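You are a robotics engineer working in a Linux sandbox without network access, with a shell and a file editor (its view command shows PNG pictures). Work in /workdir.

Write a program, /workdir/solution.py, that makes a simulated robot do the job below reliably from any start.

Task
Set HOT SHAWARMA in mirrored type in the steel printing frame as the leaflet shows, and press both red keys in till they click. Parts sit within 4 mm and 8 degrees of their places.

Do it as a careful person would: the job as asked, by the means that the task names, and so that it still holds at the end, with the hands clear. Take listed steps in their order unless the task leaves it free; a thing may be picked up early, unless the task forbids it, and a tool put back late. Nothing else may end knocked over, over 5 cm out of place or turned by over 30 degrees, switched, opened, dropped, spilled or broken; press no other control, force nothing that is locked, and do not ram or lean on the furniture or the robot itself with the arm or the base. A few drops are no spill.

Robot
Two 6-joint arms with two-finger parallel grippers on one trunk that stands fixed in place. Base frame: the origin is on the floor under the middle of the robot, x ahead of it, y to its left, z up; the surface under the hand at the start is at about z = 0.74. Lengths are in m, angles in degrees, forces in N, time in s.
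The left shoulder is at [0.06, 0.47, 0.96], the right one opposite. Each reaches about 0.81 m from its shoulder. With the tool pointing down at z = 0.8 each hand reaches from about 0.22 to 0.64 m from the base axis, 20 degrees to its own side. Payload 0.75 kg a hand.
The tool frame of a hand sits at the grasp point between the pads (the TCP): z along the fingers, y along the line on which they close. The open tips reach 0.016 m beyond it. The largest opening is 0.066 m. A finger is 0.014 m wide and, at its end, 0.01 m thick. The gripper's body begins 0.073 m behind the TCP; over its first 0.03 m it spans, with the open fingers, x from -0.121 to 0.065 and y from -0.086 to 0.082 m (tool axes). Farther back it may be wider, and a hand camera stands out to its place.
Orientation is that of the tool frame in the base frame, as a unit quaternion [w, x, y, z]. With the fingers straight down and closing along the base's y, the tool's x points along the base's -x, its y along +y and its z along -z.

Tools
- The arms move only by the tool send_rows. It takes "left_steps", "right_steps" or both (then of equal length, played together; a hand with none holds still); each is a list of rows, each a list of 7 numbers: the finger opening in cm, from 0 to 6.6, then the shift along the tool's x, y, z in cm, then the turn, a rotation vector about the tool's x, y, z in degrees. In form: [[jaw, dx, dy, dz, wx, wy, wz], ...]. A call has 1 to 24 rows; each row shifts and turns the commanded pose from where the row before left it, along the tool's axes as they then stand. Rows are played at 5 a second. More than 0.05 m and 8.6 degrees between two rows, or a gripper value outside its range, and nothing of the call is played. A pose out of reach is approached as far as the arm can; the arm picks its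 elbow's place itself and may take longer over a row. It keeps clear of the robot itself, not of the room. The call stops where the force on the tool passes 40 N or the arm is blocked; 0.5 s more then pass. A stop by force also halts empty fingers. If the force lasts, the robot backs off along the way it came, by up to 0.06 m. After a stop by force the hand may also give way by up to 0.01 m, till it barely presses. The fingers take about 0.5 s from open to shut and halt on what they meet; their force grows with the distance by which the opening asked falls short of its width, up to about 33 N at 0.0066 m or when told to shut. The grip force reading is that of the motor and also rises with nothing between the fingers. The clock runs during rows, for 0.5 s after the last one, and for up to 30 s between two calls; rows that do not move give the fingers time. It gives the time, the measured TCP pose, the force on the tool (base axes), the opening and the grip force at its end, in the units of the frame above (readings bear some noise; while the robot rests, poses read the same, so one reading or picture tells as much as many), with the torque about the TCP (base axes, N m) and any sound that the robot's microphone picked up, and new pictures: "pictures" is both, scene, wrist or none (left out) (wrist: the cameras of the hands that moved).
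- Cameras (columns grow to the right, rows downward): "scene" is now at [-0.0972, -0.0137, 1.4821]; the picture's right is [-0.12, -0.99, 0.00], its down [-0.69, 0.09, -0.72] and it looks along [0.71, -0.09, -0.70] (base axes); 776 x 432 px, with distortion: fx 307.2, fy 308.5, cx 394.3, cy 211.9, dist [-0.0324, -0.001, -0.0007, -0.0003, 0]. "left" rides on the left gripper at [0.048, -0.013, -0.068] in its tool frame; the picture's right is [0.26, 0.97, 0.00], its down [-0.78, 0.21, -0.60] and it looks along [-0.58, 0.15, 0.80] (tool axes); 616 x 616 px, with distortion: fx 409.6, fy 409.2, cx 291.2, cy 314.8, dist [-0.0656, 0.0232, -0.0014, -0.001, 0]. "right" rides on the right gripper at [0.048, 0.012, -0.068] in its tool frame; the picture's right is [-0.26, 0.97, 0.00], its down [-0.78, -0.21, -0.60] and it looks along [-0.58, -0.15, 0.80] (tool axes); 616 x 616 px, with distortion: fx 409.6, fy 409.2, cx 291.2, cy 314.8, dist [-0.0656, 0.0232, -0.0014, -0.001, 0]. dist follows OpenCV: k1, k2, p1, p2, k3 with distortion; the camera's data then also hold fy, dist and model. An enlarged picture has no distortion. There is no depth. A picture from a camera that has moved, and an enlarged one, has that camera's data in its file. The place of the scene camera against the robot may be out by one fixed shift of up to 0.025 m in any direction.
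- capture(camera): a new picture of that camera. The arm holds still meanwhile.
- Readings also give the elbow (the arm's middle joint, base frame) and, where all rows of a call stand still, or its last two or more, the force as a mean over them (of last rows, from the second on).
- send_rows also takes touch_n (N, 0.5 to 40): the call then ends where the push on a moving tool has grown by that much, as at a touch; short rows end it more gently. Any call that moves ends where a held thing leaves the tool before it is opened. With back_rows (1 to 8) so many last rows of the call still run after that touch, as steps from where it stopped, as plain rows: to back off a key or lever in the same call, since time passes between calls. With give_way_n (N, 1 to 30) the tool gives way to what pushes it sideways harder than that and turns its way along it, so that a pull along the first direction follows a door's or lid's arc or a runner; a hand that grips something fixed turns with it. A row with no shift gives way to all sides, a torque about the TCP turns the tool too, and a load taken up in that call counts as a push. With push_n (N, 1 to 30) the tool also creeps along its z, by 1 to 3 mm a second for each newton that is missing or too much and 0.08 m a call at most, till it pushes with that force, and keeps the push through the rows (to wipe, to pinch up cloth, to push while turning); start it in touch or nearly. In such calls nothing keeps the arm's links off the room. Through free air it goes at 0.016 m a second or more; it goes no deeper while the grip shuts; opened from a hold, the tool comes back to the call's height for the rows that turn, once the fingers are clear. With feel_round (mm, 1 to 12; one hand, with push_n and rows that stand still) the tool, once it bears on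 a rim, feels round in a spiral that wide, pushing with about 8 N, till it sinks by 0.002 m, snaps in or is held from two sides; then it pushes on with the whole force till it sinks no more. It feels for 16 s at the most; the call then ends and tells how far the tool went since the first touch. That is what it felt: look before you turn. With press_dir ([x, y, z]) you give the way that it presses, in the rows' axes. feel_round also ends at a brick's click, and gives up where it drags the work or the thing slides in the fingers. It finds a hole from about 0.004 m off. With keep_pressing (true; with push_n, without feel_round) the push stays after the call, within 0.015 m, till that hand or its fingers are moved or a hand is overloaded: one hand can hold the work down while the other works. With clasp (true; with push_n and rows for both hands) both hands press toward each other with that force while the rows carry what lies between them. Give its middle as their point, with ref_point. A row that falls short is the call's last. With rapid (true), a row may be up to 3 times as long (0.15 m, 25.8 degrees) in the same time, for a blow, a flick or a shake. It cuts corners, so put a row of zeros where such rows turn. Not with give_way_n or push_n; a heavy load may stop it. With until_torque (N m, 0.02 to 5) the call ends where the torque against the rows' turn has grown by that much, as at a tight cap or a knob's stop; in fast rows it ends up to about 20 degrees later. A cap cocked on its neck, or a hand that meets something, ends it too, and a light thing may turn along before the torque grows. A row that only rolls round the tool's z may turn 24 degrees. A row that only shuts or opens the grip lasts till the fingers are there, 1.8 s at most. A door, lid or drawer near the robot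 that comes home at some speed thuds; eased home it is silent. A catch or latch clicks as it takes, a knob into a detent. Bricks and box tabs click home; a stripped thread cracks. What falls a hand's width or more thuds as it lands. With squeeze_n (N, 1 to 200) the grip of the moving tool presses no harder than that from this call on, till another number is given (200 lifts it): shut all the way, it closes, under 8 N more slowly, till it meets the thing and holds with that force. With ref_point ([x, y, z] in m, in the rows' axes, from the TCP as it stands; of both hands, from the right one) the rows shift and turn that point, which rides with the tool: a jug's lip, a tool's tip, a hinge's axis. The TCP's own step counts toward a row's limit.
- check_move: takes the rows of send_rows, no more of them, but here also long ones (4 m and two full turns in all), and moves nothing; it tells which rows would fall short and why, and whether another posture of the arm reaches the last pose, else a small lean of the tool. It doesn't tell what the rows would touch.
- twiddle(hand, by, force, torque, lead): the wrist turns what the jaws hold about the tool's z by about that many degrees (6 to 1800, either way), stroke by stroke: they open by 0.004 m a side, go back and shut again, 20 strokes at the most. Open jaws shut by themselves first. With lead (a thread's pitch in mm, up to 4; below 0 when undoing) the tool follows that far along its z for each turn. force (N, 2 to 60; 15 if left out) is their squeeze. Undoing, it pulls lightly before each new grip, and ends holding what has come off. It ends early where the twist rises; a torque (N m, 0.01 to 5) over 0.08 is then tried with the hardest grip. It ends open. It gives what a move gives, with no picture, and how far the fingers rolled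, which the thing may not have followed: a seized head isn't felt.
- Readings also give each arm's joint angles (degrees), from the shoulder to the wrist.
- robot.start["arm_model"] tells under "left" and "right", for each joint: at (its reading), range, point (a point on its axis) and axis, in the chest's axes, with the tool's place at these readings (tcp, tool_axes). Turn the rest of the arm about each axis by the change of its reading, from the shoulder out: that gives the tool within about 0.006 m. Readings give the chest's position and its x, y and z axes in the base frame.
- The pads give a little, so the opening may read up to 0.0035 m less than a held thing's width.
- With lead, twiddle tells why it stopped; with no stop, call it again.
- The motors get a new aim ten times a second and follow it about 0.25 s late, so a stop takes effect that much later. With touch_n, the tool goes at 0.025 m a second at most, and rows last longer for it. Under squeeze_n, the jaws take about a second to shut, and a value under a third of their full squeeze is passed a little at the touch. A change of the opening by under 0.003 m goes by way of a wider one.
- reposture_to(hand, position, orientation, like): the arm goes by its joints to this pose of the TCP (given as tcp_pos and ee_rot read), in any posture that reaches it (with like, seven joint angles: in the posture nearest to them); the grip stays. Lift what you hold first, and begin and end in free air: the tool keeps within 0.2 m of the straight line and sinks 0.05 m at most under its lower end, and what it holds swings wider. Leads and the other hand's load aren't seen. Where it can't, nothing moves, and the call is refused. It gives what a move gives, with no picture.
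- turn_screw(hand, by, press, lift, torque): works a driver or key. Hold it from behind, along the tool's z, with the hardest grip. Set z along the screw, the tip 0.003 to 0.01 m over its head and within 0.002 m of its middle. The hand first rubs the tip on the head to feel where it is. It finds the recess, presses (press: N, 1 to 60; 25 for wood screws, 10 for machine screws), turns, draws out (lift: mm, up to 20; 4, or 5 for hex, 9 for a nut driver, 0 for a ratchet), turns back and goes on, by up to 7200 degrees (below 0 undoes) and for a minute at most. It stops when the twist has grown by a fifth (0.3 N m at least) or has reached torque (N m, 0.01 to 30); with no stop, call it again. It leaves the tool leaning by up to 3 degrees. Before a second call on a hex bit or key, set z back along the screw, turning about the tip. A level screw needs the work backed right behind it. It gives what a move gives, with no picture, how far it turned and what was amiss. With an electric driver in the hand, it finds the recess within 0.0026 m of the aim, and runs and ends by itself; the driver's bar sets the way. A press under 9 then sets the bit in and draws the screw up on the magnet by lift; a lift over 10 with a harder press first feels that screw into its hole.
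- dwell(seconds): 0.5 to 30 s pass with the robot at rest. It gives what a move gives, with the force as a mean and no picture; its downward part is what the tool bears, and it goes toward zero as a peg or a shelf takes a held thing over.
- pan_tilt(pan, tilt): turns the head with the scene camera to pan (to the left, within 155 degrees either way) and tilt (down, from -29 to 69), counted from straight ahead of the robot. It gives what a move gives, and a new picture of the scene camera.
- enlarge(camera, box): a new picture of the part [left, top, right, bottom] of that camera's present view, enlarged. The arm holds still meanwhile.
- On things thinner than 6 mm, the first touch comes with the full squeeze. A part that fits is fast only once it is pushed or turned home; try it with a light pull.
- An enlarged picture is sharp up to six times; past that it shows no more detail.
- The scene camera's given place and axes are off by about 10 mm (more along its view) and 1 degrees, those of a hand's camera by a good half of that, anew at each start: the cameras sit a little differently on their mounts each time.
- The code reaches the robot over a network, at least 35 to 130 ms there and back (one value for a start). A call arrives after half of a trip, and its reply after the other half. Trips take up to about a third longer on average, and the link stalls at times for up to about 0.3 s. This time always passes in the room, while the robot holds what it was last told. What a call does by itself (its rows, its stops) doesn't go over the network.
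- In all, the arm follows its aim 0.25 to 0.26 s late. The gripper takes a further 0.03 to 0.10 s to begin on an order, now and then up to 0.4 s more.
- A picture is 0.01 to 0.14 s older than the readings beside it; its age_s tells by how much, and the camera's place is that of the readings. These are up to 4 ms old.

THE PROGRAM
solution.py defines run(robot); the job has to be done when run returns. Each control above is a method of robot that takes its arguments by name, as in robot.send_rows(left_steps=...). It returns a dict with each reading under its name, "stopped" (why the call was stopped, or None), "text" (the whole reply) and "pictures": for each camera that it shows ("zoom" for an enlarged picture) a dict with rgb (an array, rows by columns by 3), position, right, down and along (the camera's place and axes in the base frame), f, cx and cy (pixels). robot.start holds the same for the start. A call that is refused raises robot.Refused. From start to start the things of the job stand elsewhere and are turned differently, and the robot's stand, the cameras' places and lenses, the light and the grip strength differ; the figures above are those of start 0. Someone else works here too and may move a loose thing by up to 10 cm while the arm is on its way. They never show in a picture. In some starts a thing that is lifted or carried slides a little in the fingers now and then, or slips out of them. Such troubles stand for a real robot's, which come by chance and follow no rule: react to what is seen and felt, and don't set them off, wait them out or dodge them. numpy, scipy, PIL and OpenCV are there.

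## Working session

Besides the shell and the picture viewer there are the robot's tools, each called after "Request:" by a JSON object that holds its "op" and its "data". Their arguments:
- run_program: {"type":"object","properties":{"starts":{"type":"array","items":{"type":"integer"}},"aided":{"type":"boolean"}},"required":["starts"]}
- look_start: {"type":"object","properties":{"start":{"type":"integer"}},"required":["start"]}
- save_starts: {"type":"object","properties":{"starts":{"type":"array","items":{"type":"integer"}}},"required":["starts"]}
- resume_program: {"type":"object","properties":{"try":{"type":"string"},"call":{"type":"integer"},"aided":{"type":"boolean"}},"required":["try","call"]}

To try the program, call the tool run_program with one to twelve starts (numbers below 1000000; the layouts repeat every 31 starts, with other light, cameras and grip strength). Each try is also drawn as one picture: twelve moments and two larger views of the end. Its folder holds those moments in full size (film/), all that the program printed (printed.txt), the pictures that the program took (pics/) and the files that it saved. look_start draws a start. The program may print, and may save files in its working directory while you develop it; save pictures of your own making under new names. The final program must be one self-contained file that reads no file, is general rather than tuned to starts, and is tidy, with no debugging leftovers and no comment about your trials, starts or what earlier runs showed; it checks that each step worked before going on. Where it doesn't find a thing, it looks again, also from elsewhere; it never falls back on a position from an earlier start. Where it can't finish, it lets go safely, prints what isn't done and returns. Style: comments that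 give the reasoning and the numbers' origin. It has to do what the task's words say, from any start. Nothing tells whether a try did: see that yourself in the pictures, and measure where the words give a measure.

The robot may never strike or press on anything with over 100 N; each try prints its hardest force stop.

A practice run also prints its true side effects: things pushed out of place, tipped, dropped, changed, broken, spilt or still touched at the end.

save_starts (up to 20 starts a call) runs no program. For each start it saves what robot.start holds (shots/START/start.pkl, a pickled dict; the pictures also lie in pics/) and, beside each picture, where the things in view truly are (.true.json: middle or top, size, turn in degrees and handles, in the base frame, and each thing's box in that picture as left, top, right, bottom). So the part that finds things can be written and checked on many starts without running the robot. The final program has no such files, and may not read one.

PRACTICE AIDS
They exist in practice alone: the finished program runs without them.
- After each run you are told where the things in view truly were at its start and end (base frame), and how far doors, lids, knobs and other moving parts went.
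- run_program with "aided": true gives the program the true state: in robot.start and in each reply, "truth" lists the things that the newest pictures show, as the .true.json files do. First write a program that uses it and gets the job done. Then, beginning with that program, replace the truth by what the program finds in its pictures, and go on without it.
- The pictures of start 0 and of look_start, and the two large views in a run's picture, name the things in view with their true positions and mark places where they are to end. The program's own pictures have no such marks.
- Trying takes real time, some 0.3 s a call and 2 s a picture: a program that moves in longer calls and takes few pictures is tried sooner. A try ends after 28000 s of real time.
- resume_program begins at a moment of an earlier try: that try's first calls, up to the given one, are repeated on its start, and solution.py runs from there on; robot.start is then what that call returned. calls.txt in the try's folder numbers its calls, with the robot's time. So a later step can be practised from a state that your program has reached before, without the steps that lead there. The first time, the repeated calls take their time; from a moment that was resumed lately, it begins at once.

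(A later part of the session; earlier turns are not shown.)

```bash
cd /workdir; cat src/d_search* src/e_arm*
```

```text
# ----------------------------------------------------------------------------
# Searching a picture for parts
# ----------------------------------------------------------------------------

FACE_CELL = 1.4 * MM    # fine enough for strokes 3.4 mm wide


class Thing:
    """A part as last seen: its name, its pose in the world and how well it matched."""

    def __init__(self, name, T, score=1.0):
        self.name, self.T, self.score = name, T, score
        self.failed = []    # kinds of grasp that did not work where it stands

    @property
    def at(self):
        return self.T[:3, 3]


def on_table(x, y, yaw):
    return shift(x, y, TABLE) @ spin(z=yaw)


def stencil(layers, yaw, cell, radius):
    """Outlines (in m) with their values, turned by yaw, as a small square image."""
    n, fine = int(np.ceil(radius / cell)), 4
    image = np.zeros(((2 * n + 1) * fine,) * 2, np.float32)
    for outline, value in layers:
        cells = (np.array(outline) @ turn(yaw * UP)[:2, :2].T / cell + n + 0.5) * fine - 0.5
        cv2.fillPoly(image, [np.int32(np.round(cells * 16))], value, shift=4)
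    return cv2.resize(image, (2 * n + 1,) * 2, interpolation=cv2.INTER_AREA)


def rectangle(half, centre=(0, 0)):
    return np.array([(1, 1), (1, -1), (-1, -1), (-1, 1)]) * half + centre


@functools.cache
def face_stencils(name):
    """The brightness of a block's face and the patch it covers, a column for every 7.5 degrees."""
    half = SIZE[name][:2] / 2
    layers = [(rectangle(2 * half), 0.35), (rectangle(half), 1.0)]
    layers += [(np.array(outline) * MM, float(k > 0)) for k, outline in enumerate(TYPE[name][1:])]
    yaws = np.arange(0, 180 if name in SAME_BOTH_WAYS else 360, 7.5) * DEG
    radius = np.hypot(*half) + 2 * MM
    masks = np.array([stencil([(rectangle(half + 2 * MM), 1.0)], yaw, FACE_CELL, radius).ravel() for yaw in yaws]).T
    faces = np.array([cv2.GaussianBlur(stencil(layers, yaw, FACE_CELL, radius), (0, 0), 0.6).ravel() for yaw in yaws]).T
    faces = masks * (faces - (faces * masks).sum(0) / masks.sum(0))
    return yaws, faces / np.linalg.norm(faces, axis=0), masks


def correlate(image, kernel):
    return cv2.filter2D(image, -1, kernel, borderType=cv2.BORDER_CONSTANT)


def settle_on_table(view, name, T, slack):
    """Lays a part's edges over a rough find. `slack` allows for the camera's own tilt and height."""
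    seen = inv(view.T) @ T
    reach = np.clip(2.5 * MM * view.f[0] / seen[2, 3], 3, 14)
    fit = fit_part(view, name, seen, spread([3, 3, 0], [0, 0, 6]) + slack, reach)
    return Thing(name, view.T @ fit.T, fit.share if fit.good(0) else 0.0)


def find_type(view, low, high, slack):
    """All letter and picture blocks that stand face up between two corners of the table."""
    grid = Grid(np.subtract(low[:2], 0.035), np.add(high[:2], 0.035), FACE_CELL)
    blur = 0.4 * grid.cell * view.f[0] / max(view.T[2, 3] - TABLE, 0.05)
    light = view.plan(cv2.GaussianBlur(view.light, (0, 0), blur), grid, TABLE + SHOULDER + MM, 1.5)
    woody = cv2.blur(view.plan(view.wood & (view.hidden == 0), grid, TABLE + SHOULDER), (15, 15)) > 0.25
    pad = 25
    rows, cols = np.nonzero(woody[pad:-pad, pad:-pad]) + np.array([[pad], [pad]])
    scores, yaws = np.zeros((2, len(TYPE), *light.shape), np.float32)
    for k, name in enumerate(TYPE):
        turns, faces, masks = face_stencils(name)
        side, area = round(len(faces) ** 0.5), masks.sum(0)
        windows = np.lib.stride_tricks.sliding_window_view(light, (side, side))
        for i in range(0, len(rows), 2000):
            r, c = rows[i:i + 2000], cols[i:i + 2000]
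            patches = windows[r - side // 2, c - side // 2].reshape(len(r), -1)
            variance = (patches * patches) @ masks - (patches @ masks) ** 2 / area
            match = patches @ faces / np.sqrt(np.maximum(variance, 0) + 0.01 * area)
            scores[k, r, c], yaws[k, r, c] = match.max(1), turns[match.argmax(1)]
    best = scores.max(0)
    found = []
    for row, col in np.argwhere((best > 0.5) & (best == cv2.dilate(best, np.ones((15, 15))))):
        for k, name in enumerate(TYPE):
            score = scores[k, row - 3:row + 4, col - 3:col + 4]
            if score.max() > best[row, col] - 0.1:
                i, j = np.add(np.unravel_index(score.argmax(), score.shape), (row - 3, col - 3))
                thing = settle_on_table(view, name, on_table(grid.xs[j], grid.ys[i], yaws[k, i, j]), slack)
                if thing.score > 0.4:
                    thing.score = (thing.score + score.max()) / 2
                    found.append(thing)
    return without_doubles(found)


def without_doubles(things):
    """Two things cannot stand in one place: the better match stays."""
    kept = []
    for thing in sorted(things, key=lambda t: -t.score):
        if not any(overlap(thing, other) for other in kept):
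            kept.append(thing)
    return kept


def overlap(a, b):
    def within(one, other):
        centre = apply(inv(other.T) @ one.T, SIZE[one.name][2] / 2 * UP) - SIZE[other.name][2] / 2 * UP
        return np.all(np.abs(centre) < SIZE[other.name] / 2 + 3 * MM)
    return "frame" not in (a.name, b.name) and (within(a, b) or within(b, a))


def blobs(view, mask, low, high, z):
    """Each patch of the mask between two corners of the table, as seen from above at height z."""
    grid = Grid(low, high, 1 * MM)
    plan = np.uint8(view.plan(mask & (view.hidden == 0), grid, z) > 0.5)
    plan = cv2.morphologyEx(plan, cv2.MORPH_OPEN, np.ones((3, 3)))
    for contour in cv2.findContours(plan, cv2.RETR_EXTERNAL, cv2.CHAIN_APPROX_NONE)[0]:
        yield np.float32(contour[:, 0] * grid.cell + grid.low)


def match_outline(view, name, outline, z, stances):
    """The pose in which a box best casts this outline on the plane at height z, and their overlap."""
    def middle(polygon):
        m = cv2.moments(np.float32(polygon / MM))
        return np.array([m["m10"], m["m01"]]) / max(m["m00"], 1e-6) * MM

    eye, hull = view.T[:3, 3], cv2.convexHull(outline)[:, 0]
    area, centre = cv2.contourArea(outline / MM), middle(hull)
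    best = (0.0, None)
    for stance, yaw in itertools.product(stances, np.arange(0, 180, 2 if name == "bar" else 6) * DEG):
        T = on_table(*centre, yaw) @ stance
        rays = apply(T, corners(name)) - eye
        cast = cv2.convexHull(np.float32((eye + rays * (z - eye[2]) / rays[:, 2:])[:, :2]))[:, 0]
        move = centre - middle(cast)
        common = cv2.intersectConvexConvex(np.float32((cast + move) / MM), np.float32(hull / MM))[0]
        hull_area = cv2.contourArea(hull / MM)
        score = common / (cv2.contourArea(cast / MM) + hull_area - common) * area / hull_area
        if score > best[0]:
            best = (score, shift(*move) @ T)
    return best


def find_plain(view, name, low, high, slack):
    """Keys or the bar, by their colour and outline."""
    z = TABLE + SIZE[name][2] / 2
    top = SIZE[name][0] * SIZE[name][1] / MM ** 2
    found = []
    for outline in blobs(view, view.red if name == "key" else view.yellow, low, high, z):
        if 0.6 * top < cv2.contourArea(outline / MM) < 5 * top:
            score, T = match_outline(view, name, outline, z, [np.eye(4)])
            if score > 0.65:
                thing = settle_on_table(view, name, T, slack)
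                if thing.score > 0.5:
                    thing.score = (thing.score + score) / 2
                    found.append(thing)
    return found


def find_frame(view, low, high):
    """A rough pose of the frame: a rectangle that is not table, ringed by table, red at one end."""
    grid = Grid(low, high, 3 * MM)
    visible = view.hidden == 0
    solid = view.plan(cv2.blur(np.float32((0.5 - view.table) * visible), (3, 3)), grid, TABLE + 0.7 * RIM)
    red = view.plan(cv2.blur(np.float32(view.red & visible), (3, 3)), grid, TABLE + RIM)
    body = [(rectangle(FRAME_HALF + 14 * MM), -1.0), (rectangle(FRAME_HALF), 1.0), (rectangle(BED_HALF), 0.2)]
    marks = [(rectangle(MARK_HALF + 2 * MM, (MARK_X, y)), 1.0) for y in (-LINE_Y, LINE_Y)]
    best = (0.0, None)
    for yaw in np.arange(0, 360, 4) * DEG:
        kernels = [stencil(layers, yaw, grid.cell, 0.14) for layers in (body, marks)]
        shape, marked = (correlate(image, k / np.abs(k).sum()) for image, k in zip((solid, red), kernels))
        score = 2 * shape + np.minimum(marked, 0.4)
        row, col = np.unravel_index(score.argmax(), score.shape)
        if score[row, col] > best[0]:
            best = (score[row, col], on_table(grid.xs[col], grid.ys[row], yaw))
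    return Thing("frame", best[1], best[0]) if best[0] > 0.6 else None



# ----------------------------------------------------------------------------
# An arm: where it truly is, and how to bring it somewhere in spite of its soft joints
# ----------------------------------------------------------------------------

DOWN = np.diag([-1.0, 1.0, -1.0])    # the tool's axes with the fingers down, at heading 0
WRIST = 0.2                          # from the wrist's centre to the TCP
WIDEST = 66 * MM


class Trouble(Exception):
    """A step did not work out, and the robot has to look again before it goes on."""


def hand_pose(position, heading, lean=(0, 0, 0)):
    return pose(turn(lean) @ turn(heading * UP) @ DOWN, position)


def lean_of(T):
    return np.cross(-UP, T[:3, 2]) / np.sinc(np.arccos(np.clip(-T[2, 2], -1, 1)) / np.pi)


def heading_of(T):
    return yaw_of(turn(-lean_of(T)) @ T[:3, :3] @ DOWN)


class Chain:
    """The six joints of an arm, as the robot describes them."""

    def __init__(self, model, chest):
        self.joints = [i for i, axis in enumerate(model["axis"]) if any(axis)]
        self.rest, self.range = (np.array(model[key])[self.joints] * DEG for key in ("at", "range"))
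        self.points = apply(chest, np.array(model["point"])[self.joints])
        self.axes = np.array([chest[:3, :3] @ model["axis"][i] / np.linalg.norm(model["axis"][i]) for i in self.joints])
        self.tool = chest @ pose(Rotation.from_matrix(np.transpose(model["tool_axes"])).as_matrix(), model["tcp"])
        self.shoulder = self.points[1]
        upper = self.points[2] - self.shoulder
        self.lengths = np.linalg.norm([upper, self.to_wrist(self.tool) - upper], axis=1)
        self.lowest = np.arcsin(upper[2] / self.lengths[0]) - (self.range[1, 1] - self.rest[1])    # slope of the upper arm

    def forward(self, q):
        """The tool's pose, its Jacobian, and gravity's torque on each joint."""
        T, axes, points = np.eye(4), np.zeros((6, 3)), np.zeros((6, 3))
        for j, angle in enumerate(q - self.rest):
            axes[j], points[j] = T[:3, :3] @ self.axes[j], apply(T, self.points[j])
            R = turn(self.axes[j] * angle)
            T = T @ pose(R, self.points[j] - R @ self.points[j])
        T = T @ self.tool
        # Upper arm, forearm and hand are taken as 9 N each, at their middles.
        middles = (points[[1, 2, 4]] + (points[2], points[4], T[:3, 3])) / 2
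        levers = (middles - points[:, None]) * (np.array([1, 2, 5]) >= np.arange(6)[:, None])[..., None]
        torque = (axes * np.cross(levers.sum(1), -9 * UP)).sum(1)
        return T, np.c_[np.cross(axes, T[:3, 3] - points), axes].T, torque

    def to_wrist(self, T):
        return T[:3, 3] - WRIST * T[:3, 2] - self.shoulder

    def spare(self, T):
        """How much further the shoulder could lower the arm; that, not its length, limits its reach."""
        wrist, (upper, fore) = self.to_wrist(T), self.lengths
        stretch = np.linalg.norm(wrist)
        cosine = (upper ** 2 + stretch ** 2 - fore ** 2) / (2 * upper * stretch)
        return np.arcsin(wrist[2] / stretch) + np.arccos(cosine) - self.lowest if cosine < 0.99 else -np.inf

    def bearing(self, T):
        """The direction in which the arm points, and the hand's heading against that."""
        x, y, _ = self.to_wrist(T)
        return np.array([np.arctan2(y, x), wrap(heading_of(T) - np.arctan2(y, x))])

    def inverse(self, T, q=None):
        if q is None:
            q = self.rest.copy()
            q[[0, 5]] += (self.bearing(T) - self.bearing(self.tool)) * np.sign(self.axes[[0, 5], 2])
        for _ in range(15):
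            F, J, _ = self.forward(q)
            miss = np.r_[T[:3, 3] - F[:3, 3], turn_of(T[:3, :3] @ F[:3, :3].T)]
            if np.abs(miss).max() < 1e-6:
                break
            q = q + np.clip(np.linalg.solve(J.T @ J + 1e-6 * np.eye(6), J.T @ miss), -0.4, 0.4)
        return q

    def way(self, start, goal, pace):
        """Poses from start to goal, a row apart. The hand turns the way that its wrist can."""
        headings = [self.bearing(T).sum() for T in (start, goal)]
        ends = np.array([np.r_[T[:3, 3], h, lean_of(T)] for T, h in zip((start, goal), headings)])
        change = ends[1] - ends[0]
        count = int(max(np.linalg.norm(change[:3]) / pace, np.linalg.norm(change[3:]) / (7 * DEG))) + 1
        return [hand_pose(p[:3], p[3], p[4:]) for p in np.linspace(*ends, count + 1)[1:]]


class Arm:
    # The unknown errors, by their likely size: the joints' zeros, their bending per N m,
    # the place of the stand, and the camera's seat on the hand (most along its view).
    DOUBT = np.r_[np.array([1.5, 1.5, 1.5, 3, 3, 3]) * DEG, np.array([0.01, 0.1, 0.15, 0.6, 0.6, 0.01]) * DEG,
                  np.array([6, 6, 3]) * MM, np.array([0.4, 0.4, 0.4]) * DEG,
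                  np.array([6, 6, 12]) * MM, np.array([0.6, 0.6, 0.6]) * DEG]
    # Measured lag of each joint behind its aim: droop per N m, and friction, which grows with the load.
    DROOP = 0.12 * DEG
    FRICTION = np.array([0.22, 0.17, 0.15, 0.12, 0.08, 0.22]) * DEG
    FRICTION_PER_NM = np.array([0, 0.066, 0.08, 0, 0, 0]) * DEG
    LEVERS = np.array([0.5, 0.5, 0.35, 0.2, 0.2, 0.05])    # from each joint to the work, roughly

    def __init__(self, robot, side):
        start = robot.start
        self.robot, self.side = robot, side
        self.chain = Chain(start["arm_model"][side], pose(np.transpose(start["chest axes"]), start["chest position"]))
        self.errors = np.zeros(len(self.DOUBT))
        self.lead = np.zeros(6)    # how far each joint's aim is ahead of it, droop aside
        self.opening = WIDEST
        self.clicks = 0
        self.note(start)
        self.seat = inv(self.chain.forward(self.q)[0]) @ View(start["pictures"][side]).given

    def note(self, reply):
        """Takes in a reply. The joint readings are rounded, so the tool's pose is used to refine them."""
        w, x, y, z = reply[self.side + "_ee_rot"]
        q = np.array(reply[self.side + "_joint angles"])[self.chain.joints] * DEG
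        T, J, _ = self.chain.forward(q)
        miss = np.r_[reply[self.side + "_tcp_pos"] - T[:3, 3], turn_of(Rotation.from_quat((x, y, z, w)).as_matrix() @ T[:3, :3].T)]
        weighted = J.T @ np.linalg.inv(spread(0.1, 0.07))
        self.q = q + np.linalg.solve(weighted @ J + np.eye(6) / (0.035 * DEG) ** 2, weighted @ miss)
        self.width, self.force = reply[self.side + "_width"], np.array(reply[self.side + "_ft_force"])

    def true(self, q, errors=None):
        """The tool's true pose at these joint readings."""
        errors = self.errors if errors is None else errors
        bent = q + errors[:6] + errors[6:12] * self.chain.forward(q)[2]
        return shift(*self.chain.shoulder) @ from_twist(errors[12:18]) @ shift(*-self.chain.shoulder) @ self.chain.forward(bent)[0]

    @property
    def tool(self):
        return self.true(self.q)

    def mount(self, errors=None):
        """The camera's pose in the tool's axes."""
        return self.seat @ from_twist((self.errors if errors is None else errors)[18:])

    def camera(self, view, errors=None):
        return self.true(view.q, errors) @ self.mount(errors)

    def joints_for(self, T, q=None):
        """The joint readings at which the tool is truly at T."""
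        q = self.q if q is None else q
        for _ in range(3):
            q = self.chain.inverse(self.chain.forward(q)[0] @ inv(self.true(q)) @ T, q)
        return q

    def look(self):
        view = View(self.robot.capture(camera=self.side)["pictures"][self.side])
        view.owner, view.q = self, self.chain.inverse(view.given @ inv(self.seat), self.q)
        view.T = self.camera(view)
        self.hide_fingers(view, inv(self.mount()))
        return view

    def hide_fingers(self, view, tool):
        view.hidden[:] = 0
        for side in (-1, 1):
            view.cover(view.hidden, apply(tool, finger_outline(side, self.width, 0.07)), 4)

    def send(self, rows, **options):
        reply = self.robot.send_rows(**{self.side + "_steps": np.array(rows).tolist()}, **options)
        self.note(reply)
        self.clicks += bool(re.search("heard:.*(snap|click)", reply["text"]))
        return reply

    def friction(self, q):
        return self.FRICTION + self.FRICTION_PER_NM * np.abs(self.chain.forward(q)[2])

    def aim(self, q, lead):
        """The commanded pose that holds the joints at q."""
        return self.chain.forward(q + lead - self.DROOP * self.chain.forward(q)[2])[0]

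    def follow(self, poses, touching=False, rest=0, **options):
        """Takes the tool through true poses. Each joint's aim leads it by its friction, the way
        it has to turn; without that a small move would leave some joints stuck and swing the
        hand sideways. In free air a joint that falls short is aimed anew from where it is;
        when `touching`, the shortfall is the push on the work, and is kept in mind."""
        while True:
            q, lead = self.q, np.clip(self.lead, -self.friction(self.q), self.friction(self.q))
            aim, rows, sent = self.aim(self.q, self.lead), [], 0
            for T in poses:
                goal = self.joints_for(T, q)
                ahead = np.where(np.abs(goal - q) * self.LEVERS > 0.25 * MM, np.sign(goal - q) * self.friction(goal), lead)
                step = twist_of(inv(aim) @ self.aim(goal, ahead))
                parts = int(max(np.linalg.norm(step[:3]) / 0.049, np.linalg.norm(step[3:]) / (8.5 * DEG))) + 1
                if len(rows) + parts + rest > 24 and rows:
                    break
                rows += [np.r_[self.opening * 100, turn(-step[3:] * k / parts) @ step[:3] * 100 / parts, step[3:] / DEG / parts]
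                         for k in range(parts)]
                q, lead, aim, sent = goal, ahead, self.aim(goal, ahead), sent + 1
            poses, before = poses[sent:], self.q
            reply = self.send(rows + [np.r_[self.opening * 100, np.zeros(6)]] * (0 if poses else rest), **options)
            self.lead = lead + q - self.q
            if reply["stopped"]:
                self.lead = self.DROOP * self.chain.forward(self.q)[2]    # the aim is now the measured pose
                raise Trouble(reply["stopped"])
            if not touching:
                dragged = (self.q - before) * np.sign(lead) > 0.08 * DEG
                self.lead = np.clip(np.where(dragged, lead, self.lead), -self.friction(q), self.friction(q))
            if not poses:
                return reply

    def go(self, *goals, pace=0.04, **options):
        poses = [self.tool]
        for goal in goals:
            if np.abs(goal - poses[-1]).max() > 1e-6:
                poses += self.chain.way(poses[-1], goal, pace)
        return self.follow(poses[1:] or poses, **options)

    def grip(self, opening, **options):
        self.opening = opening
        return self.send([[opening * 100, 0, 0, 0, 0, 0, 0]], **options)

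    def miss(self, goal, point=TIP):
        return apply(self.tool, point) - apply(goal, point)


class Head:
    """The scene camera. Its errors are a twist: up to 25 mm of shift, 10 mm more, and a degree."""
    DOUBT = np.r_[np.array([15, 15, 20]) * MM, np.array([0.8, 0.8, 0.8]) * DEG]

    def __init__(self, robot):
        self.robot, self.errors = robot, np.zeros(6)
        # At this tilt the whole table lies in the middle of the picture.
        self.whole = View(robot.pan_tilt(pan=0, tilt=52)["pictures"]["scene"])

    def camera(self, view, errors=None):
        return view.given @ from_twist(self.errors if errors is None else errors)

    def look(self, low, high):
        """An enlarged picture of the table between two corners."""
        self.whole.T = self.camera(self.whole)
        pixels = np.clip(self.whole.pixels(box_corners((*low, TABLE), (*high, TABLE + FACE))), 0, self.whole.size - 1)
        box = [int(v) for v in (*pixels.min(0), *pixels.max(0))]
        view = View(self.robot.enlarge(camera="scene", box=box)["pictures"]["zoom"])
        view.owner, view.T = self, self.camera(view)
        return view
```

```bash
cd /workdir; cat src/f_cal* src/g_space* src/h_plan*
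```

```text
# ----------------------------------------------------------------------------
# Calibration. The readings are off by degrees and the slots leave 0.6 mm, so the
# errors of both arms and of the scene camera are worked out from pictures of the parts.
# ----------------------------------------------------------------------------

def adjust(views):
    """Least squares over all sightings for the cameras' errors and the things' places on the table.
    view.sightings maps a thing, or None for the hand's own fingers, to its Fit."""
    owners = list(dict.fromkeys(view.owner for view in views))
    things = list(dict.fromkeys(thing for view in views for thing in view.sightings if thing))
    flat = np.eye(6)[:, [0, 1, 5]]
    # Each picture may be off by itself too, by what the model of the arm leaves out.
    doubts = ([owner.DOUBT for owner in owners] + [np.array([0.05, 0.05, 0.3])] * len(things)
              + [np.sqrt(np.diag(spread(0.25, 0.05)))] * len(views))
    ends = np.cumsum([len(d) for d in doubts])
    part = {key: slice(end - len(d), end) for key, d, end in zip(owners + things + views, doubts, ends)}
    prior, x = np.concatenate(doubts) ** -2, np.zeros(ends[-1])
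    for owner in owners:
        x[part[owner]] = owner.errors
    starts = {thing: thing.T for thing in things}
    for tolerance in (1e4, 1e3, 100, 20, 10):
        H, g = np.diag(prior), -prior * x
        for view in views:
            owner = view.owner
            T = owner.camera(view)
            slope = np.array([twist_of(inv(T) @ owner.camera(view, owner.errors + 1e-5 * e))
                              for e in np.eye(len(owner.errors))]).T / 1e-5
            view.T = T @ from_twist(x[part[view]])
            for thing, fit in view.sightings.items():
                seen = inv(view.T) @ thing.T if thing else inv(owner.mount())
                J = np.zeros((6, len(x)))
                if thing:
                    J[:, part[thing]], J[:, part[view]] = flat, -adjoint(inv(seen))
                    J[:, part[owner]] = J[:, part[view]] @ slope
                else:
                    J[:, part[owner]][:, -6:] = -adjoint(inv(seen))
                miss = twist_of(inv(seen) @ fit.free)
                # A wrong fit, or a thing that has been moved, loses its say step by step.
                fit.misfit = miss @ fit.weight @ miss
                weighted = J.T @ fit.weight / (1 + fit.misfit / tolerance)
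                H, g = H + weighted @ J, g + weighted @ miss
        x += np.linalg.solve(H, g)
        for owner in owners:
            owner.errors = x[part[owner]].copy()
        for thing in things:
            thing.T = starts[thing] @ from_twist(flat @ x[part[thing]])


def fit_fingers(arm, view):
    """The tool's pose in the camera's axes: first the shift that puts the most contrast
    across the fingers' outline, then the fit."""
    edges, tool = finger_edges(arm.width), inv(arm.mount())
    light = np.log(cv2.GaussianBlur(view.light, (0, 0), 3))
    moves = np.array(list(itertools.product(range(-16, 17), range(-16, 17), range(-26, 27, 2)))) * MM
    contrast = 0
    for side in (-1, 1):
        points = apply(tool, edges[::4, :3] + side * 1.5 * MM * edges[::4, 6:9])
        pixels = np.int32(np.clip(view.project(points + moves[:, None]), 0, view.size - 1))
        contrast = contrast - side * light[pixels[..., 1], pixels[..., 0]].mean(1)
    return Fit(view, lambda eye: edges, shift(*moves[contrast.argmax()]) @ tool, spread(3, 0.5), 10, 0 * view.hidden)


def facing_like(name, T, other):
    """T, turned round if the part looks the same both ways and that brings it nearer the other pose."""
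    return T @ spin(z=np.pi) if name in SAME_BOTH_WAYS and T[:3, 0] @ other[:3, 0] < 0 else T


def sight(view, things, slip):
    """Fits every thing that should be in the picture, if it is within `slip` of its place."""
    sightings = {}
    for thing in things:
        seen = inv(view.T) @ thing.T
        near = view.owner.__class__ is Head or 0.04 < seen[2, 3] < 0.3
        if near and view.inside(view.project(apply(seen, corners(thing.name)))).sum() >= (2 if thing.name == "bar" else 6):
            fit = fit_part(view, thing.name, seen, spread(slip / MM, 2), np.clip(slip * view.f[0] / seen[2, 3], 4, 16))
            if fit.good(0.65):
                sightings[thing] = fit
    return sightings


def add_hand_view(views, view, things):
    """Brings one more picture of a hand's camera into the calibration."""
    fingers = fit_fingers(view.owner, view)
    own = {None: fingers} if fingers.good(0.75) else {}
    if own:
        view.owner.hide_fingers(view, fingers.T)
    # The letters are told apart by their faces, so they are recognised however far off the readings are.
    view.sightings = dict(own)
    for found in find_type(view, view.T[:2, 3] - 0.2, view.T[:2, 3] + 0.2, spread([0, 0, 10], [4, 4, 0])):
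        known = min(things, key=lambda t: np.linalg.norm(t.at - found.at) + (t.name != found.name))
        T = facing_like(found.name, found.T, known.T)
        if (known.name == found.name and found.score > 0.65 and np.linalg.norm(known.at - found.at) < 0.07
                and abs(wrap(yaw_of(T) - yaw_of(known.T))) < 15 * DEG):
            view.sightings[known] = fit_part(view, known.name, inv(view.T) @ T, spread(3, 3), 4)
    views.append(view)
    adjust(views)
    view.sightings = {**own, **view.sightings, **sight(view, things, 3 * MM)}
    adjust(views)


# ----------------------------------------------------------------------------
# Free space
# ----------------------------------------------------------------------------

FIELD = np.array([(0.19, -0.46), (0.74, 0.40)])    # the part of the table that the hands can work on
STAND_X, STAND_TOP = 0.17, 0.832    # front edge and top of the plate that carries the arms


@functools.cache
def hand_points(opening):
    """Points on the fingers, and on the rest of the hand: the fingers' rail, the bracket
    behind it, the camera in front of it and the wrist (tool's axes)."""
    fingers = [TIP + (x, side * (opening / 2 + y), -back)
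               for back, half, thick in np.array([(0, 5, 8), (6, 7, 10), (14, 9, 10), (24, 12, 12), (40, 17, 18), (60, 23, 32)]) * MM
               for side in (-1, 1) for x in np.linspace(-half, half, 4) for y in np.linspace(0, thick, 3)]
    body = [*itertools.product(np.linspace(-0.038, 0.038, 6), np.linspace(-0.086, 0.086, 13), (-0.073, -0.11)),
            *itertools.product(np.linspace(-0.121, -0.05, 6), np.linspace(-0.034, 0.034, 6), (-0.073, -0.13)),
            *itertools.product((0.052, 0.07), np.linspace(-0.03, 0.03, 5), (-0.055,)),
            *box_corners((-0.04, -0.04, -0.24), (0.04, 0.04, -0.16))]
    return np.array(fingers), np.array(body)


class Space:
    """How high things stand on the table. Clutter of unknown shape is taken to fill all room,
    up to 48 mm, through which no camera has yet seen bare table."""

    def __init__(self):
        self.grid = Grid(FIELD[0] - 0.15, FIELD[1] + 0.15, 2.5 * MM)
        self.levels = np.arange(1, 9) * 6 * MM
        self.points = np.float32([self.grid.points(TABLE + z - 3 * MM) for z in self.levels])
        self.solid = np.ones(self.points.shape[:3], bool)
        self.tall = np.zeros(self.solid.shape[1:], bool)

    def footprint(self, thing, margin):
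        mask = np.zeros(self.tall.shape, np.uint8)
        cells = self.grid.cells(apply(thing.T, corners(thing.name, margin)))
        return cv2.fillConvexPoly(mask, cv2.convexHull(np.int32(np.round(cells * 16))), 1, shift=4) > 0

    def carve(self, view, things):
        """Clears the room in front of bare table, and in front of and round the known parts."""
        depth = np.where(cv2.erode(np.uint8(view.table), np.ones((3, 3))), np.inf, 0)
        for thing in things:
            seen = apply(inv(view.T) @ thing.T, corners(thing.name, 1.5 * MM))
            if seen[:, 2].min() > 0.02:
                covered = view.cover(np.zeros_like(view.hidden), seen, 2) > 0
                depth[covered] = np.maximum(depth[covered], seen[:, 2].mean() + (0.1 if thing.name in ("frame", "bar") else 0.005))
            self.solid[:, self.footprint(thing, 4 * MM)] = False
        depth[view.hidden > 0] = 0
        seen = apply(inv(view.T), self.points[self.solid])
        pixels = view.project(seen)
        ok = view.inside(pixels) & (seen[:, 2] > 0.02)
        ok[ok] = seen[ok, 2] < depth[np.int32(pixels[ok, 1] + 0.5), np.int32(pixels[ok, 0] + 0.5)]
        self.solid[self.solid] = ~ok

    def note_leaflets(self, view):
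        """A leaflet stands up at the back: a white sheet that hides the table to its far edge."""
        paper = np.uint8(view.plan(view.white, self.grid, TABLE) > 0.5) * (self.grid.xs > 0.52)
        paper = cv2.morphologyEx(paper, cv2.MORPH_CLOSE, np.ones((7, 7)))
        paper = cv2.morphologyEx(paper, cv2.MORPH_OPEN, np.ones((25, 3)))
        patches = cv2.connectedComponents(paper)[1]
        paper = np.isin(patches, patches[:, self.grid.xs > 0.82]) & (paper > 0)
        self.tall |= np.maximum.accumulate(paper, axis=1)


class Relief:
    """The table's height map with these things on it."""

    def __init__(self, space, things):
        self.grid, self.grown = space.grid, {}
        top = np.float32(np.cumprod(space.solid, 0).sum(0) * 6 * MM)
        self.top = cv2.morphologyEx(top, cv2.MORPH_OPEN, np.ones((3, 3))) + np.float32(TABLE)
        x, y = np.meshgrid(self.grid.xs, self.grid.ys)
        self.top[x < STAND_X] = STAND_TOP
        self.top[np.hypot(x - 0.06, np.abs(y) - 0.47) < 0.12] = 0.92    # the arms' own feet
        for thing in things:
            where = space.footprint(thing, 0)
            self.top[where] = np.maximum(self.top[where], apply(thing.T, corners(thing.name))[:, 2].max())
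        outside, inside = (cv2.distanceTransform(np.uint8(m), cv2.DIST_L2, 3) for m in (~space.tall, space.tall))
        self.leaflets = (np.minimum(outside, 100) - inside) * self.grid.cell

    def read(self, image, points):
        cells = np.int32(np.clip(self.grid.cells(points) + 0.5, 0, np.array(image.shape[::-1]) - 1))
        return image[cells[..., 1], cells[..., 0]]

    def headroom(self, points, margin):
        """The height of each point over anything within `margin` to its sides."""
        size = 2 * round(margin / self.grid.cell) + 1
        if size not in self.grown:
            self.grown[size] = cv2.dilate(self.top, cv2.getStructuringElement(cv2.MORPH_ELLIPSE, (size, size)))
        return points[..., 2] - self.read(self.grown[size], points)

    def leeway(self, points):
        """The least distance of the points from a leaflet. It leans back by 25 to 30 degrees; 22 are counted on."""
        return self.read(self.leaflets, points - (points[..., 2:] - TABLE) * (0.4, 0, 0)).min(-1)


# ----------------------------------------------------------------------------
# Choosing an arm, a grasp and a way. Costs are 0 for what is easy and infinite for
# what cannot be done; setting a part down to grip it anew costs 8.
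# ----------------------------------------------------------------------------

class Place:
    """Where a part belongs, in the frame's axes, and the place before it in its line."""

    def __init__(self, name, T, before=None):
        self.name, self.T, self.before = name, T, before
        self.part = None    # once it is filled: the part's pose as last seen, in the frame's axes
        self.locked = False
        self.failed = []    # what has been tried on it in vain

    def gap(self):
        """How far the part stands short of being packed against the closed end."""
        return self.T[0, 3] - self.part[0, 3]


def leaflet():
    """The places in the leaflet's order. Lines are filled from the end without the red marks."""
    lines = []
    for y, names in ((LINE_Y, ["spit", *"HOT", "spit", "key"]), (-LINE_Y, [*"SHAWARMA", "key"])):
        line, x = [], BED_HALF[0]
        for name in names:
            # Both spits turn their thick end to the word between them.
            yaw = np.pi if name == "spit" and not line else 0.0
            line.append(Place(name, shift(x - SIZE[name][0] / 2, y, BED) @ spin(z=yaw), line[-1] if line else None))
            x -= SIZE[name][0]
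        lines.append(line)
    return [Place("bar", shift(z=BED)), *lines[0][:-1], *lines[1][:-1], lines[0][-1], lines[1][-1]]


class Grasp:
    """A pinch from above, with the hand turned by `quarter` right angles against the part: even
    ones take it across the line, as the frame demands. A `tilt` in the plane of the pads gains reach,
    and a `roll` across it some more. Where room is short, the pinch is moved `aside` along
    the part, or made `tight`: narrow and high."""

    def __init__(self, arm, name, quarter, tilt, aside=0, tight=False, roll=0.0):
        self.arm, self.name, self.quarter, self.tilt, self.roll = arm, name, quarter, tilt, roll
        self.kind = (arm.side, quarter, aside, tight, np.sign(roll))
        self.width = SIZE[name][1 - quarter % 2]
        self.opening = min(self.width + (6 if tight else 12) * MM + 6 * MM * abs(roll), WIDEST)
        self.cost = (tilt / (20 * DEG)) ** 2 + 1.5 * abs(aside) + 3 * tight + abs(roll) / (4 * DEG)
        # Held at 11 mm, a block sinks almost to the bed before the fingertips meet the rim.
        height = ((2.5, 5) if name == "bar" else (11, 13.5))[tight] * MM
        # A leaning finger's pad lies behind its tip, and the tip's lower corner under its middle.
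        tip = (aside * min(SIZE[name][quarter % 2] / 4, 25 * MM) + 3 * MM * np.tan(tilt), 0, height + 4 * MM * abs(np.sin(tilt)))
        self.tool = (spin(z=quarter * np.pi / 2) @ shift(*tip) @ spin(x=roll)
                     @ hand_pose((0, 0, 0), 0, (0, -tilt, 0)) @ shift(*-TIP))    # in the part's axes

    @classmethod
    def all(cls, arms, name, any_way=False):
        """The grasps that can set a part in the frame, or else any that can lift it."""
        quarters = range(0, 4, 1 if any_way and name != "bar" else 2)
        kinds = list(itertools.product((0, -1, 1), (False, True))) if any_way else [()]
        if any_way and name != "bar":
            kinds += [(aside, False, roll * DEG) for aside in (0, -1) for roll in (-20, -10, 10, 20)]
        return [cls(arm, name, quarter, tilt * DEG, *kind)
                for arm, quarter, tilt, kind in itertools.product(arms, quarters, range(-15, 46, 5), kinds)]

    def load(self):
        return apply(inv(self.tool), box_corners(*corners(self.name)[[0, -1]], 9 if self.name == "bar" else 3))

    def finger_sides(self):
        """Points along both edges of a finger, from its tip up, in the part's axes."""
        return apply(self.tool, np.vstack([finger_outline(1, 0, back * MM)[[0, -1]] for back in range(20)]))


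class Entry:
    """How a held part goes into a slot with less play than the arm has scatter. It is rolled so that
    one edge hangs lower; that edge dips into the slot, well clear of its walls, and is brought
    sideways against one of them; there the part goes down and rights itself. Little slides under
    load, for the soft arm would stick. The bar is also pitched, to find one notch before the other.

    Steps are (x, y, z) of the part's underside from its place in mm, x towards the end that it is
    to touch and y towards its low side, then the shares of the full roll and pitch. A step of 3 mm
    in x or y feels for a wall; later steps count from where that was met."""

    def __init__(self, place, grasp, yaw, side):
        self.place, self.grasp, self.side = place, grasp, side
        self.facing = pose(place.T[:3, :3]) @ spin(z=yaw)
        bar = place.name == "bar"
        self.end = -np.sign((self.facing @ grasp.tool)[0, 0]) if bar else 1    # of the bar, the end in view
        self.roll, self.pitch = (15 * DEG, 2 * DEG) if bar else (11 * DEG, 0)
        # Pushing against the loose bar widens the slot.
        self.cost = 3.0 * (side * place.T[1, 3] > 0) + (grasp.tilt / (14 * DEG)) ** 2
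        # Fingers that lean over the block before would pinch that one too.
        fingers = apply(self.facing, grasp.finger_sides())
        beside = fingers[fingers[:, 2] + self.last_height() * MM < SHOULDER + MM, 0]
        overhang = beside.max(initial=0) - SIZE[place.name][0] / 2 if place.before else 0
        self.cost += np.interp(overhang / MM, (0.6, 2, 2.1), (0, 5, np.inf))

    def last_height(self):
        """How high the part still is when the fingertips are 2 mm over the rim."""
        tips = self.grasp.finger_sides()[:, 2].min()
        return 1.5 if self.place.name == "bar" else max((RIM - BED - tips) / MM + 2, 1.5)

    def steps(self):
        """The rim stands 12 mm over the bed; the low edge hangs 3 mm under the middle, the bar's 2 mm."""
        x, z = -4 - (max(self.place.before.gap() / MM, 0) if self.place.before else 0), self.last_height()
        if self.place.name == "bar":
            return [(x, -4, 20, 1, 1), (x, -4, 14, 1, 1), (3, -4, 14, 1, 1), (0.5, -4, 11, 1, 0), (0, 3, 11, 1, 0),
                    (-0.3, 0, 8, 0.75, 0), (-0.6, 0, z, 0, 0)]
        if self.place.name == "key":
            # Its slot is short as well, so it goes down along the last block.
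            return [(x, -4, 18, 1, 0), (3, -4, 17, 1, 0), (0.5, -4, 11, 1, 0), (0, 3, 11, 1, 0),
                    (-0.3, 0, 7, 0.8, 0), (-0.8, 0, z, 0, 0)]
        return [(x, -4, 19, 1, 0), (x, -4, 11, 1, 0), (x, 3, 11, 1, 0), (x, 0, max(z, 7), 0.8, 0), (x, 0, z, 0, 0), (3, 0, z, 0, 0)]

    def tool(self, frame, x, y, z, rolled=0, pitched=0):
        return (frame @ shift(*self.place.T[:3, 3]) @ shift(self.end * x * MM, self.side * y * MM, z * MM)
                @ spin(x=-self.side * self.roll * rolled) @ spin(y=self.end * self.pitch * pitched) @ self.facing @ self.grasp.tool)

    def where(self, frame):
        part = inv(frame) @ self.grasp.arm.tool @ inv(self.grasp.tool)
        return (part[:3, 3] - self.place.T[:3, 3]) * (self.end, self.side, 1) / MM


def strain(arm, T):
    """How awkward a pose of the tool is for the arm."""
    spare = arm.chain.spare(T) / DEG
    twist = abs(arm.chain.bearing(T)[1]) / DEG if 2 < spare < 75 else np.inf
    return np.inf if twist > 160 else (max(16 - spare, 0) / 6) ** 2 + (max(twist - 135, 0) / 20) ** 2


def crowding(relief, T, opening=None):
    """How near the hand comes to other things; the fingers count if their opening is given."""
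    fingers, body = (apply(T, points) for points in hand_points(opening or 0.0))
    cost = np.interp(relief.leeway(body), (0, 5 * MM, 20 * MM), (np.inf, 6, 0))
    cost += sum(price for margin, over, price in ((5, 1, np.inf), (10, 5, 5), (20, 12, 1))
                if relief.headroom(body, margin * MM).min() < over * MM)
    # Clutter is mostly lower than the map has it, so the fingers may feel their way down at its edge.
    for margin, price in ((0, 12), (2.5, 8), (5, 3)) if opening else ():
        share = np.mean(relief.headroom(fingers, margin * MM) < 0)
        cost += np.inf if margin == 0 and share > 0.15 else price * (share > 0) * (1 + 10 * share)
    return cost


def picks(grasps, thing, relief):
    """Those of the grasps that can take a thing from where it is, with their costs."""
    costs = {g: g.cost + strain(g.arm, thing.T @ g.tool) + 6 * thing.failed.count(g.kind) for g in grasps}
    costs = {g: cost + crowding(relief, thing.T @ g.tool, g.opening) for g, cost in costs.items() if cost < np.inf}
    return {g: cost for g, cost in costs.items() if cost < np.inf}


def best_entry(grasp, place, frame, relief):
    best = (np.inf, None)
    for yaw, side in itertools.product((0, np.pi) if place.name in SAME_BOTH_WAYS else (0,), (-1, 1)):
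        entry = Entry(place, grasp, yaw, side)
        poses = [entry.tool(frame, -4, -4, 12, 1), entry.tool(frame, 2, 2, 3)]
        cost = entry.cost + 2 * max(strain(grasp.arm, T) for T in poses)
        if cost < best[0]:
            best = min(best, (cost + max(crowding(relief, T) for T in poses), entry), key=lambda o: o[0])
    return best


def best_rest(firsts, seconds, near, relief):
    """Where on the bare table one of the first grasps can leave a part for one of the second.
    Both are given with their costs; the answer is the cost, the first grasp and the part's pose."""
    def few(costs):
        kinds = {}
        for grasp in sorted(costs, key=costs.get):
            kinds.setdefault((grasp.arm, grasp.quarter), (costs[grasp], grasp))
        return list(kinds.values())

    firsts, seconds = few(firsts), few(seconds)
    spots = Grid((0.25, -0.33), (0.56, 0.3), 0.02).points(TABLE + MM).reshape(-1, 3)
    spots = spots[relief.headroom(spots, 22 * MM) > 0]
    options = []
    for spot, yaw in itertools.product(spots[::len(spots) // 70 + 1], np.arange(0, 360, 30) * DEG):
        T = on_table(*spot[:2], yaw)
        (a, first), (b, second) = (min(((cost + strain(g.arm, T @ g.tool), g) for cost, g in grasps), key=lambda o: o[0], default=(np.inf, None))
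                                   for grasps in (firsts, seconds))
        options.append((a + b + 6 * np.linalg.norm(spot - near), first, second, T))
    best = (np.inf, None, None)
    for cost, first, second, T in sorted(options, key=lambda o: o[0]):
        if cost < best[0] and relief.headroom(apply(T @ first.tool, first.load()) + MM * UP, 10 * MM).min() > 0:
            cost += sum(crowding(relief, T @ g.tool, g.opening) for g in (first, second))
            best = min(best, (cost, first, T), key=lambda o: o[0])
    return best


def route(arm, goal, relief, load):
    """Poses from where the tool is to the goal, high enough for hand and load to clear everything
    by 12 mm. Near a leaflet the hand may have to draw back before it turns."""
    start = arm.tool
    hand = np.vstack([*hand_points(max(arm.opening, round(arm.width, 2))), *load])
    best = (np.inf, None)
    for back in (0, 0.05, 0.1, 0.16):
        stops = [start] + [shift(x=-np.clip(T[0, 3] - 0.38, 0, back)) @ T for T in (start, goal)] + [goal]
        poses = [start] + [T for a, b in zip(stops, stops[1:]) for T in arm.chain.way(a, b, 0.015)]
        points = np.array([apply(T, hand) for T in poses])
        lift, leeway = np.clip(12 * MM - relief.headroom(points, 10 * MM).min(), 0, 0.15), relief.leeway(points)
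        cost = lift + 0.1 * back + 20 * max(0, min(leeway[0], leeway[-1], 0.02) - leeway.min() - 3 * MM)
        if cost < best[0]:
            best = (cost, [shift(z=lift) @ T for T in stops] + [goal])
    return best[1]
```

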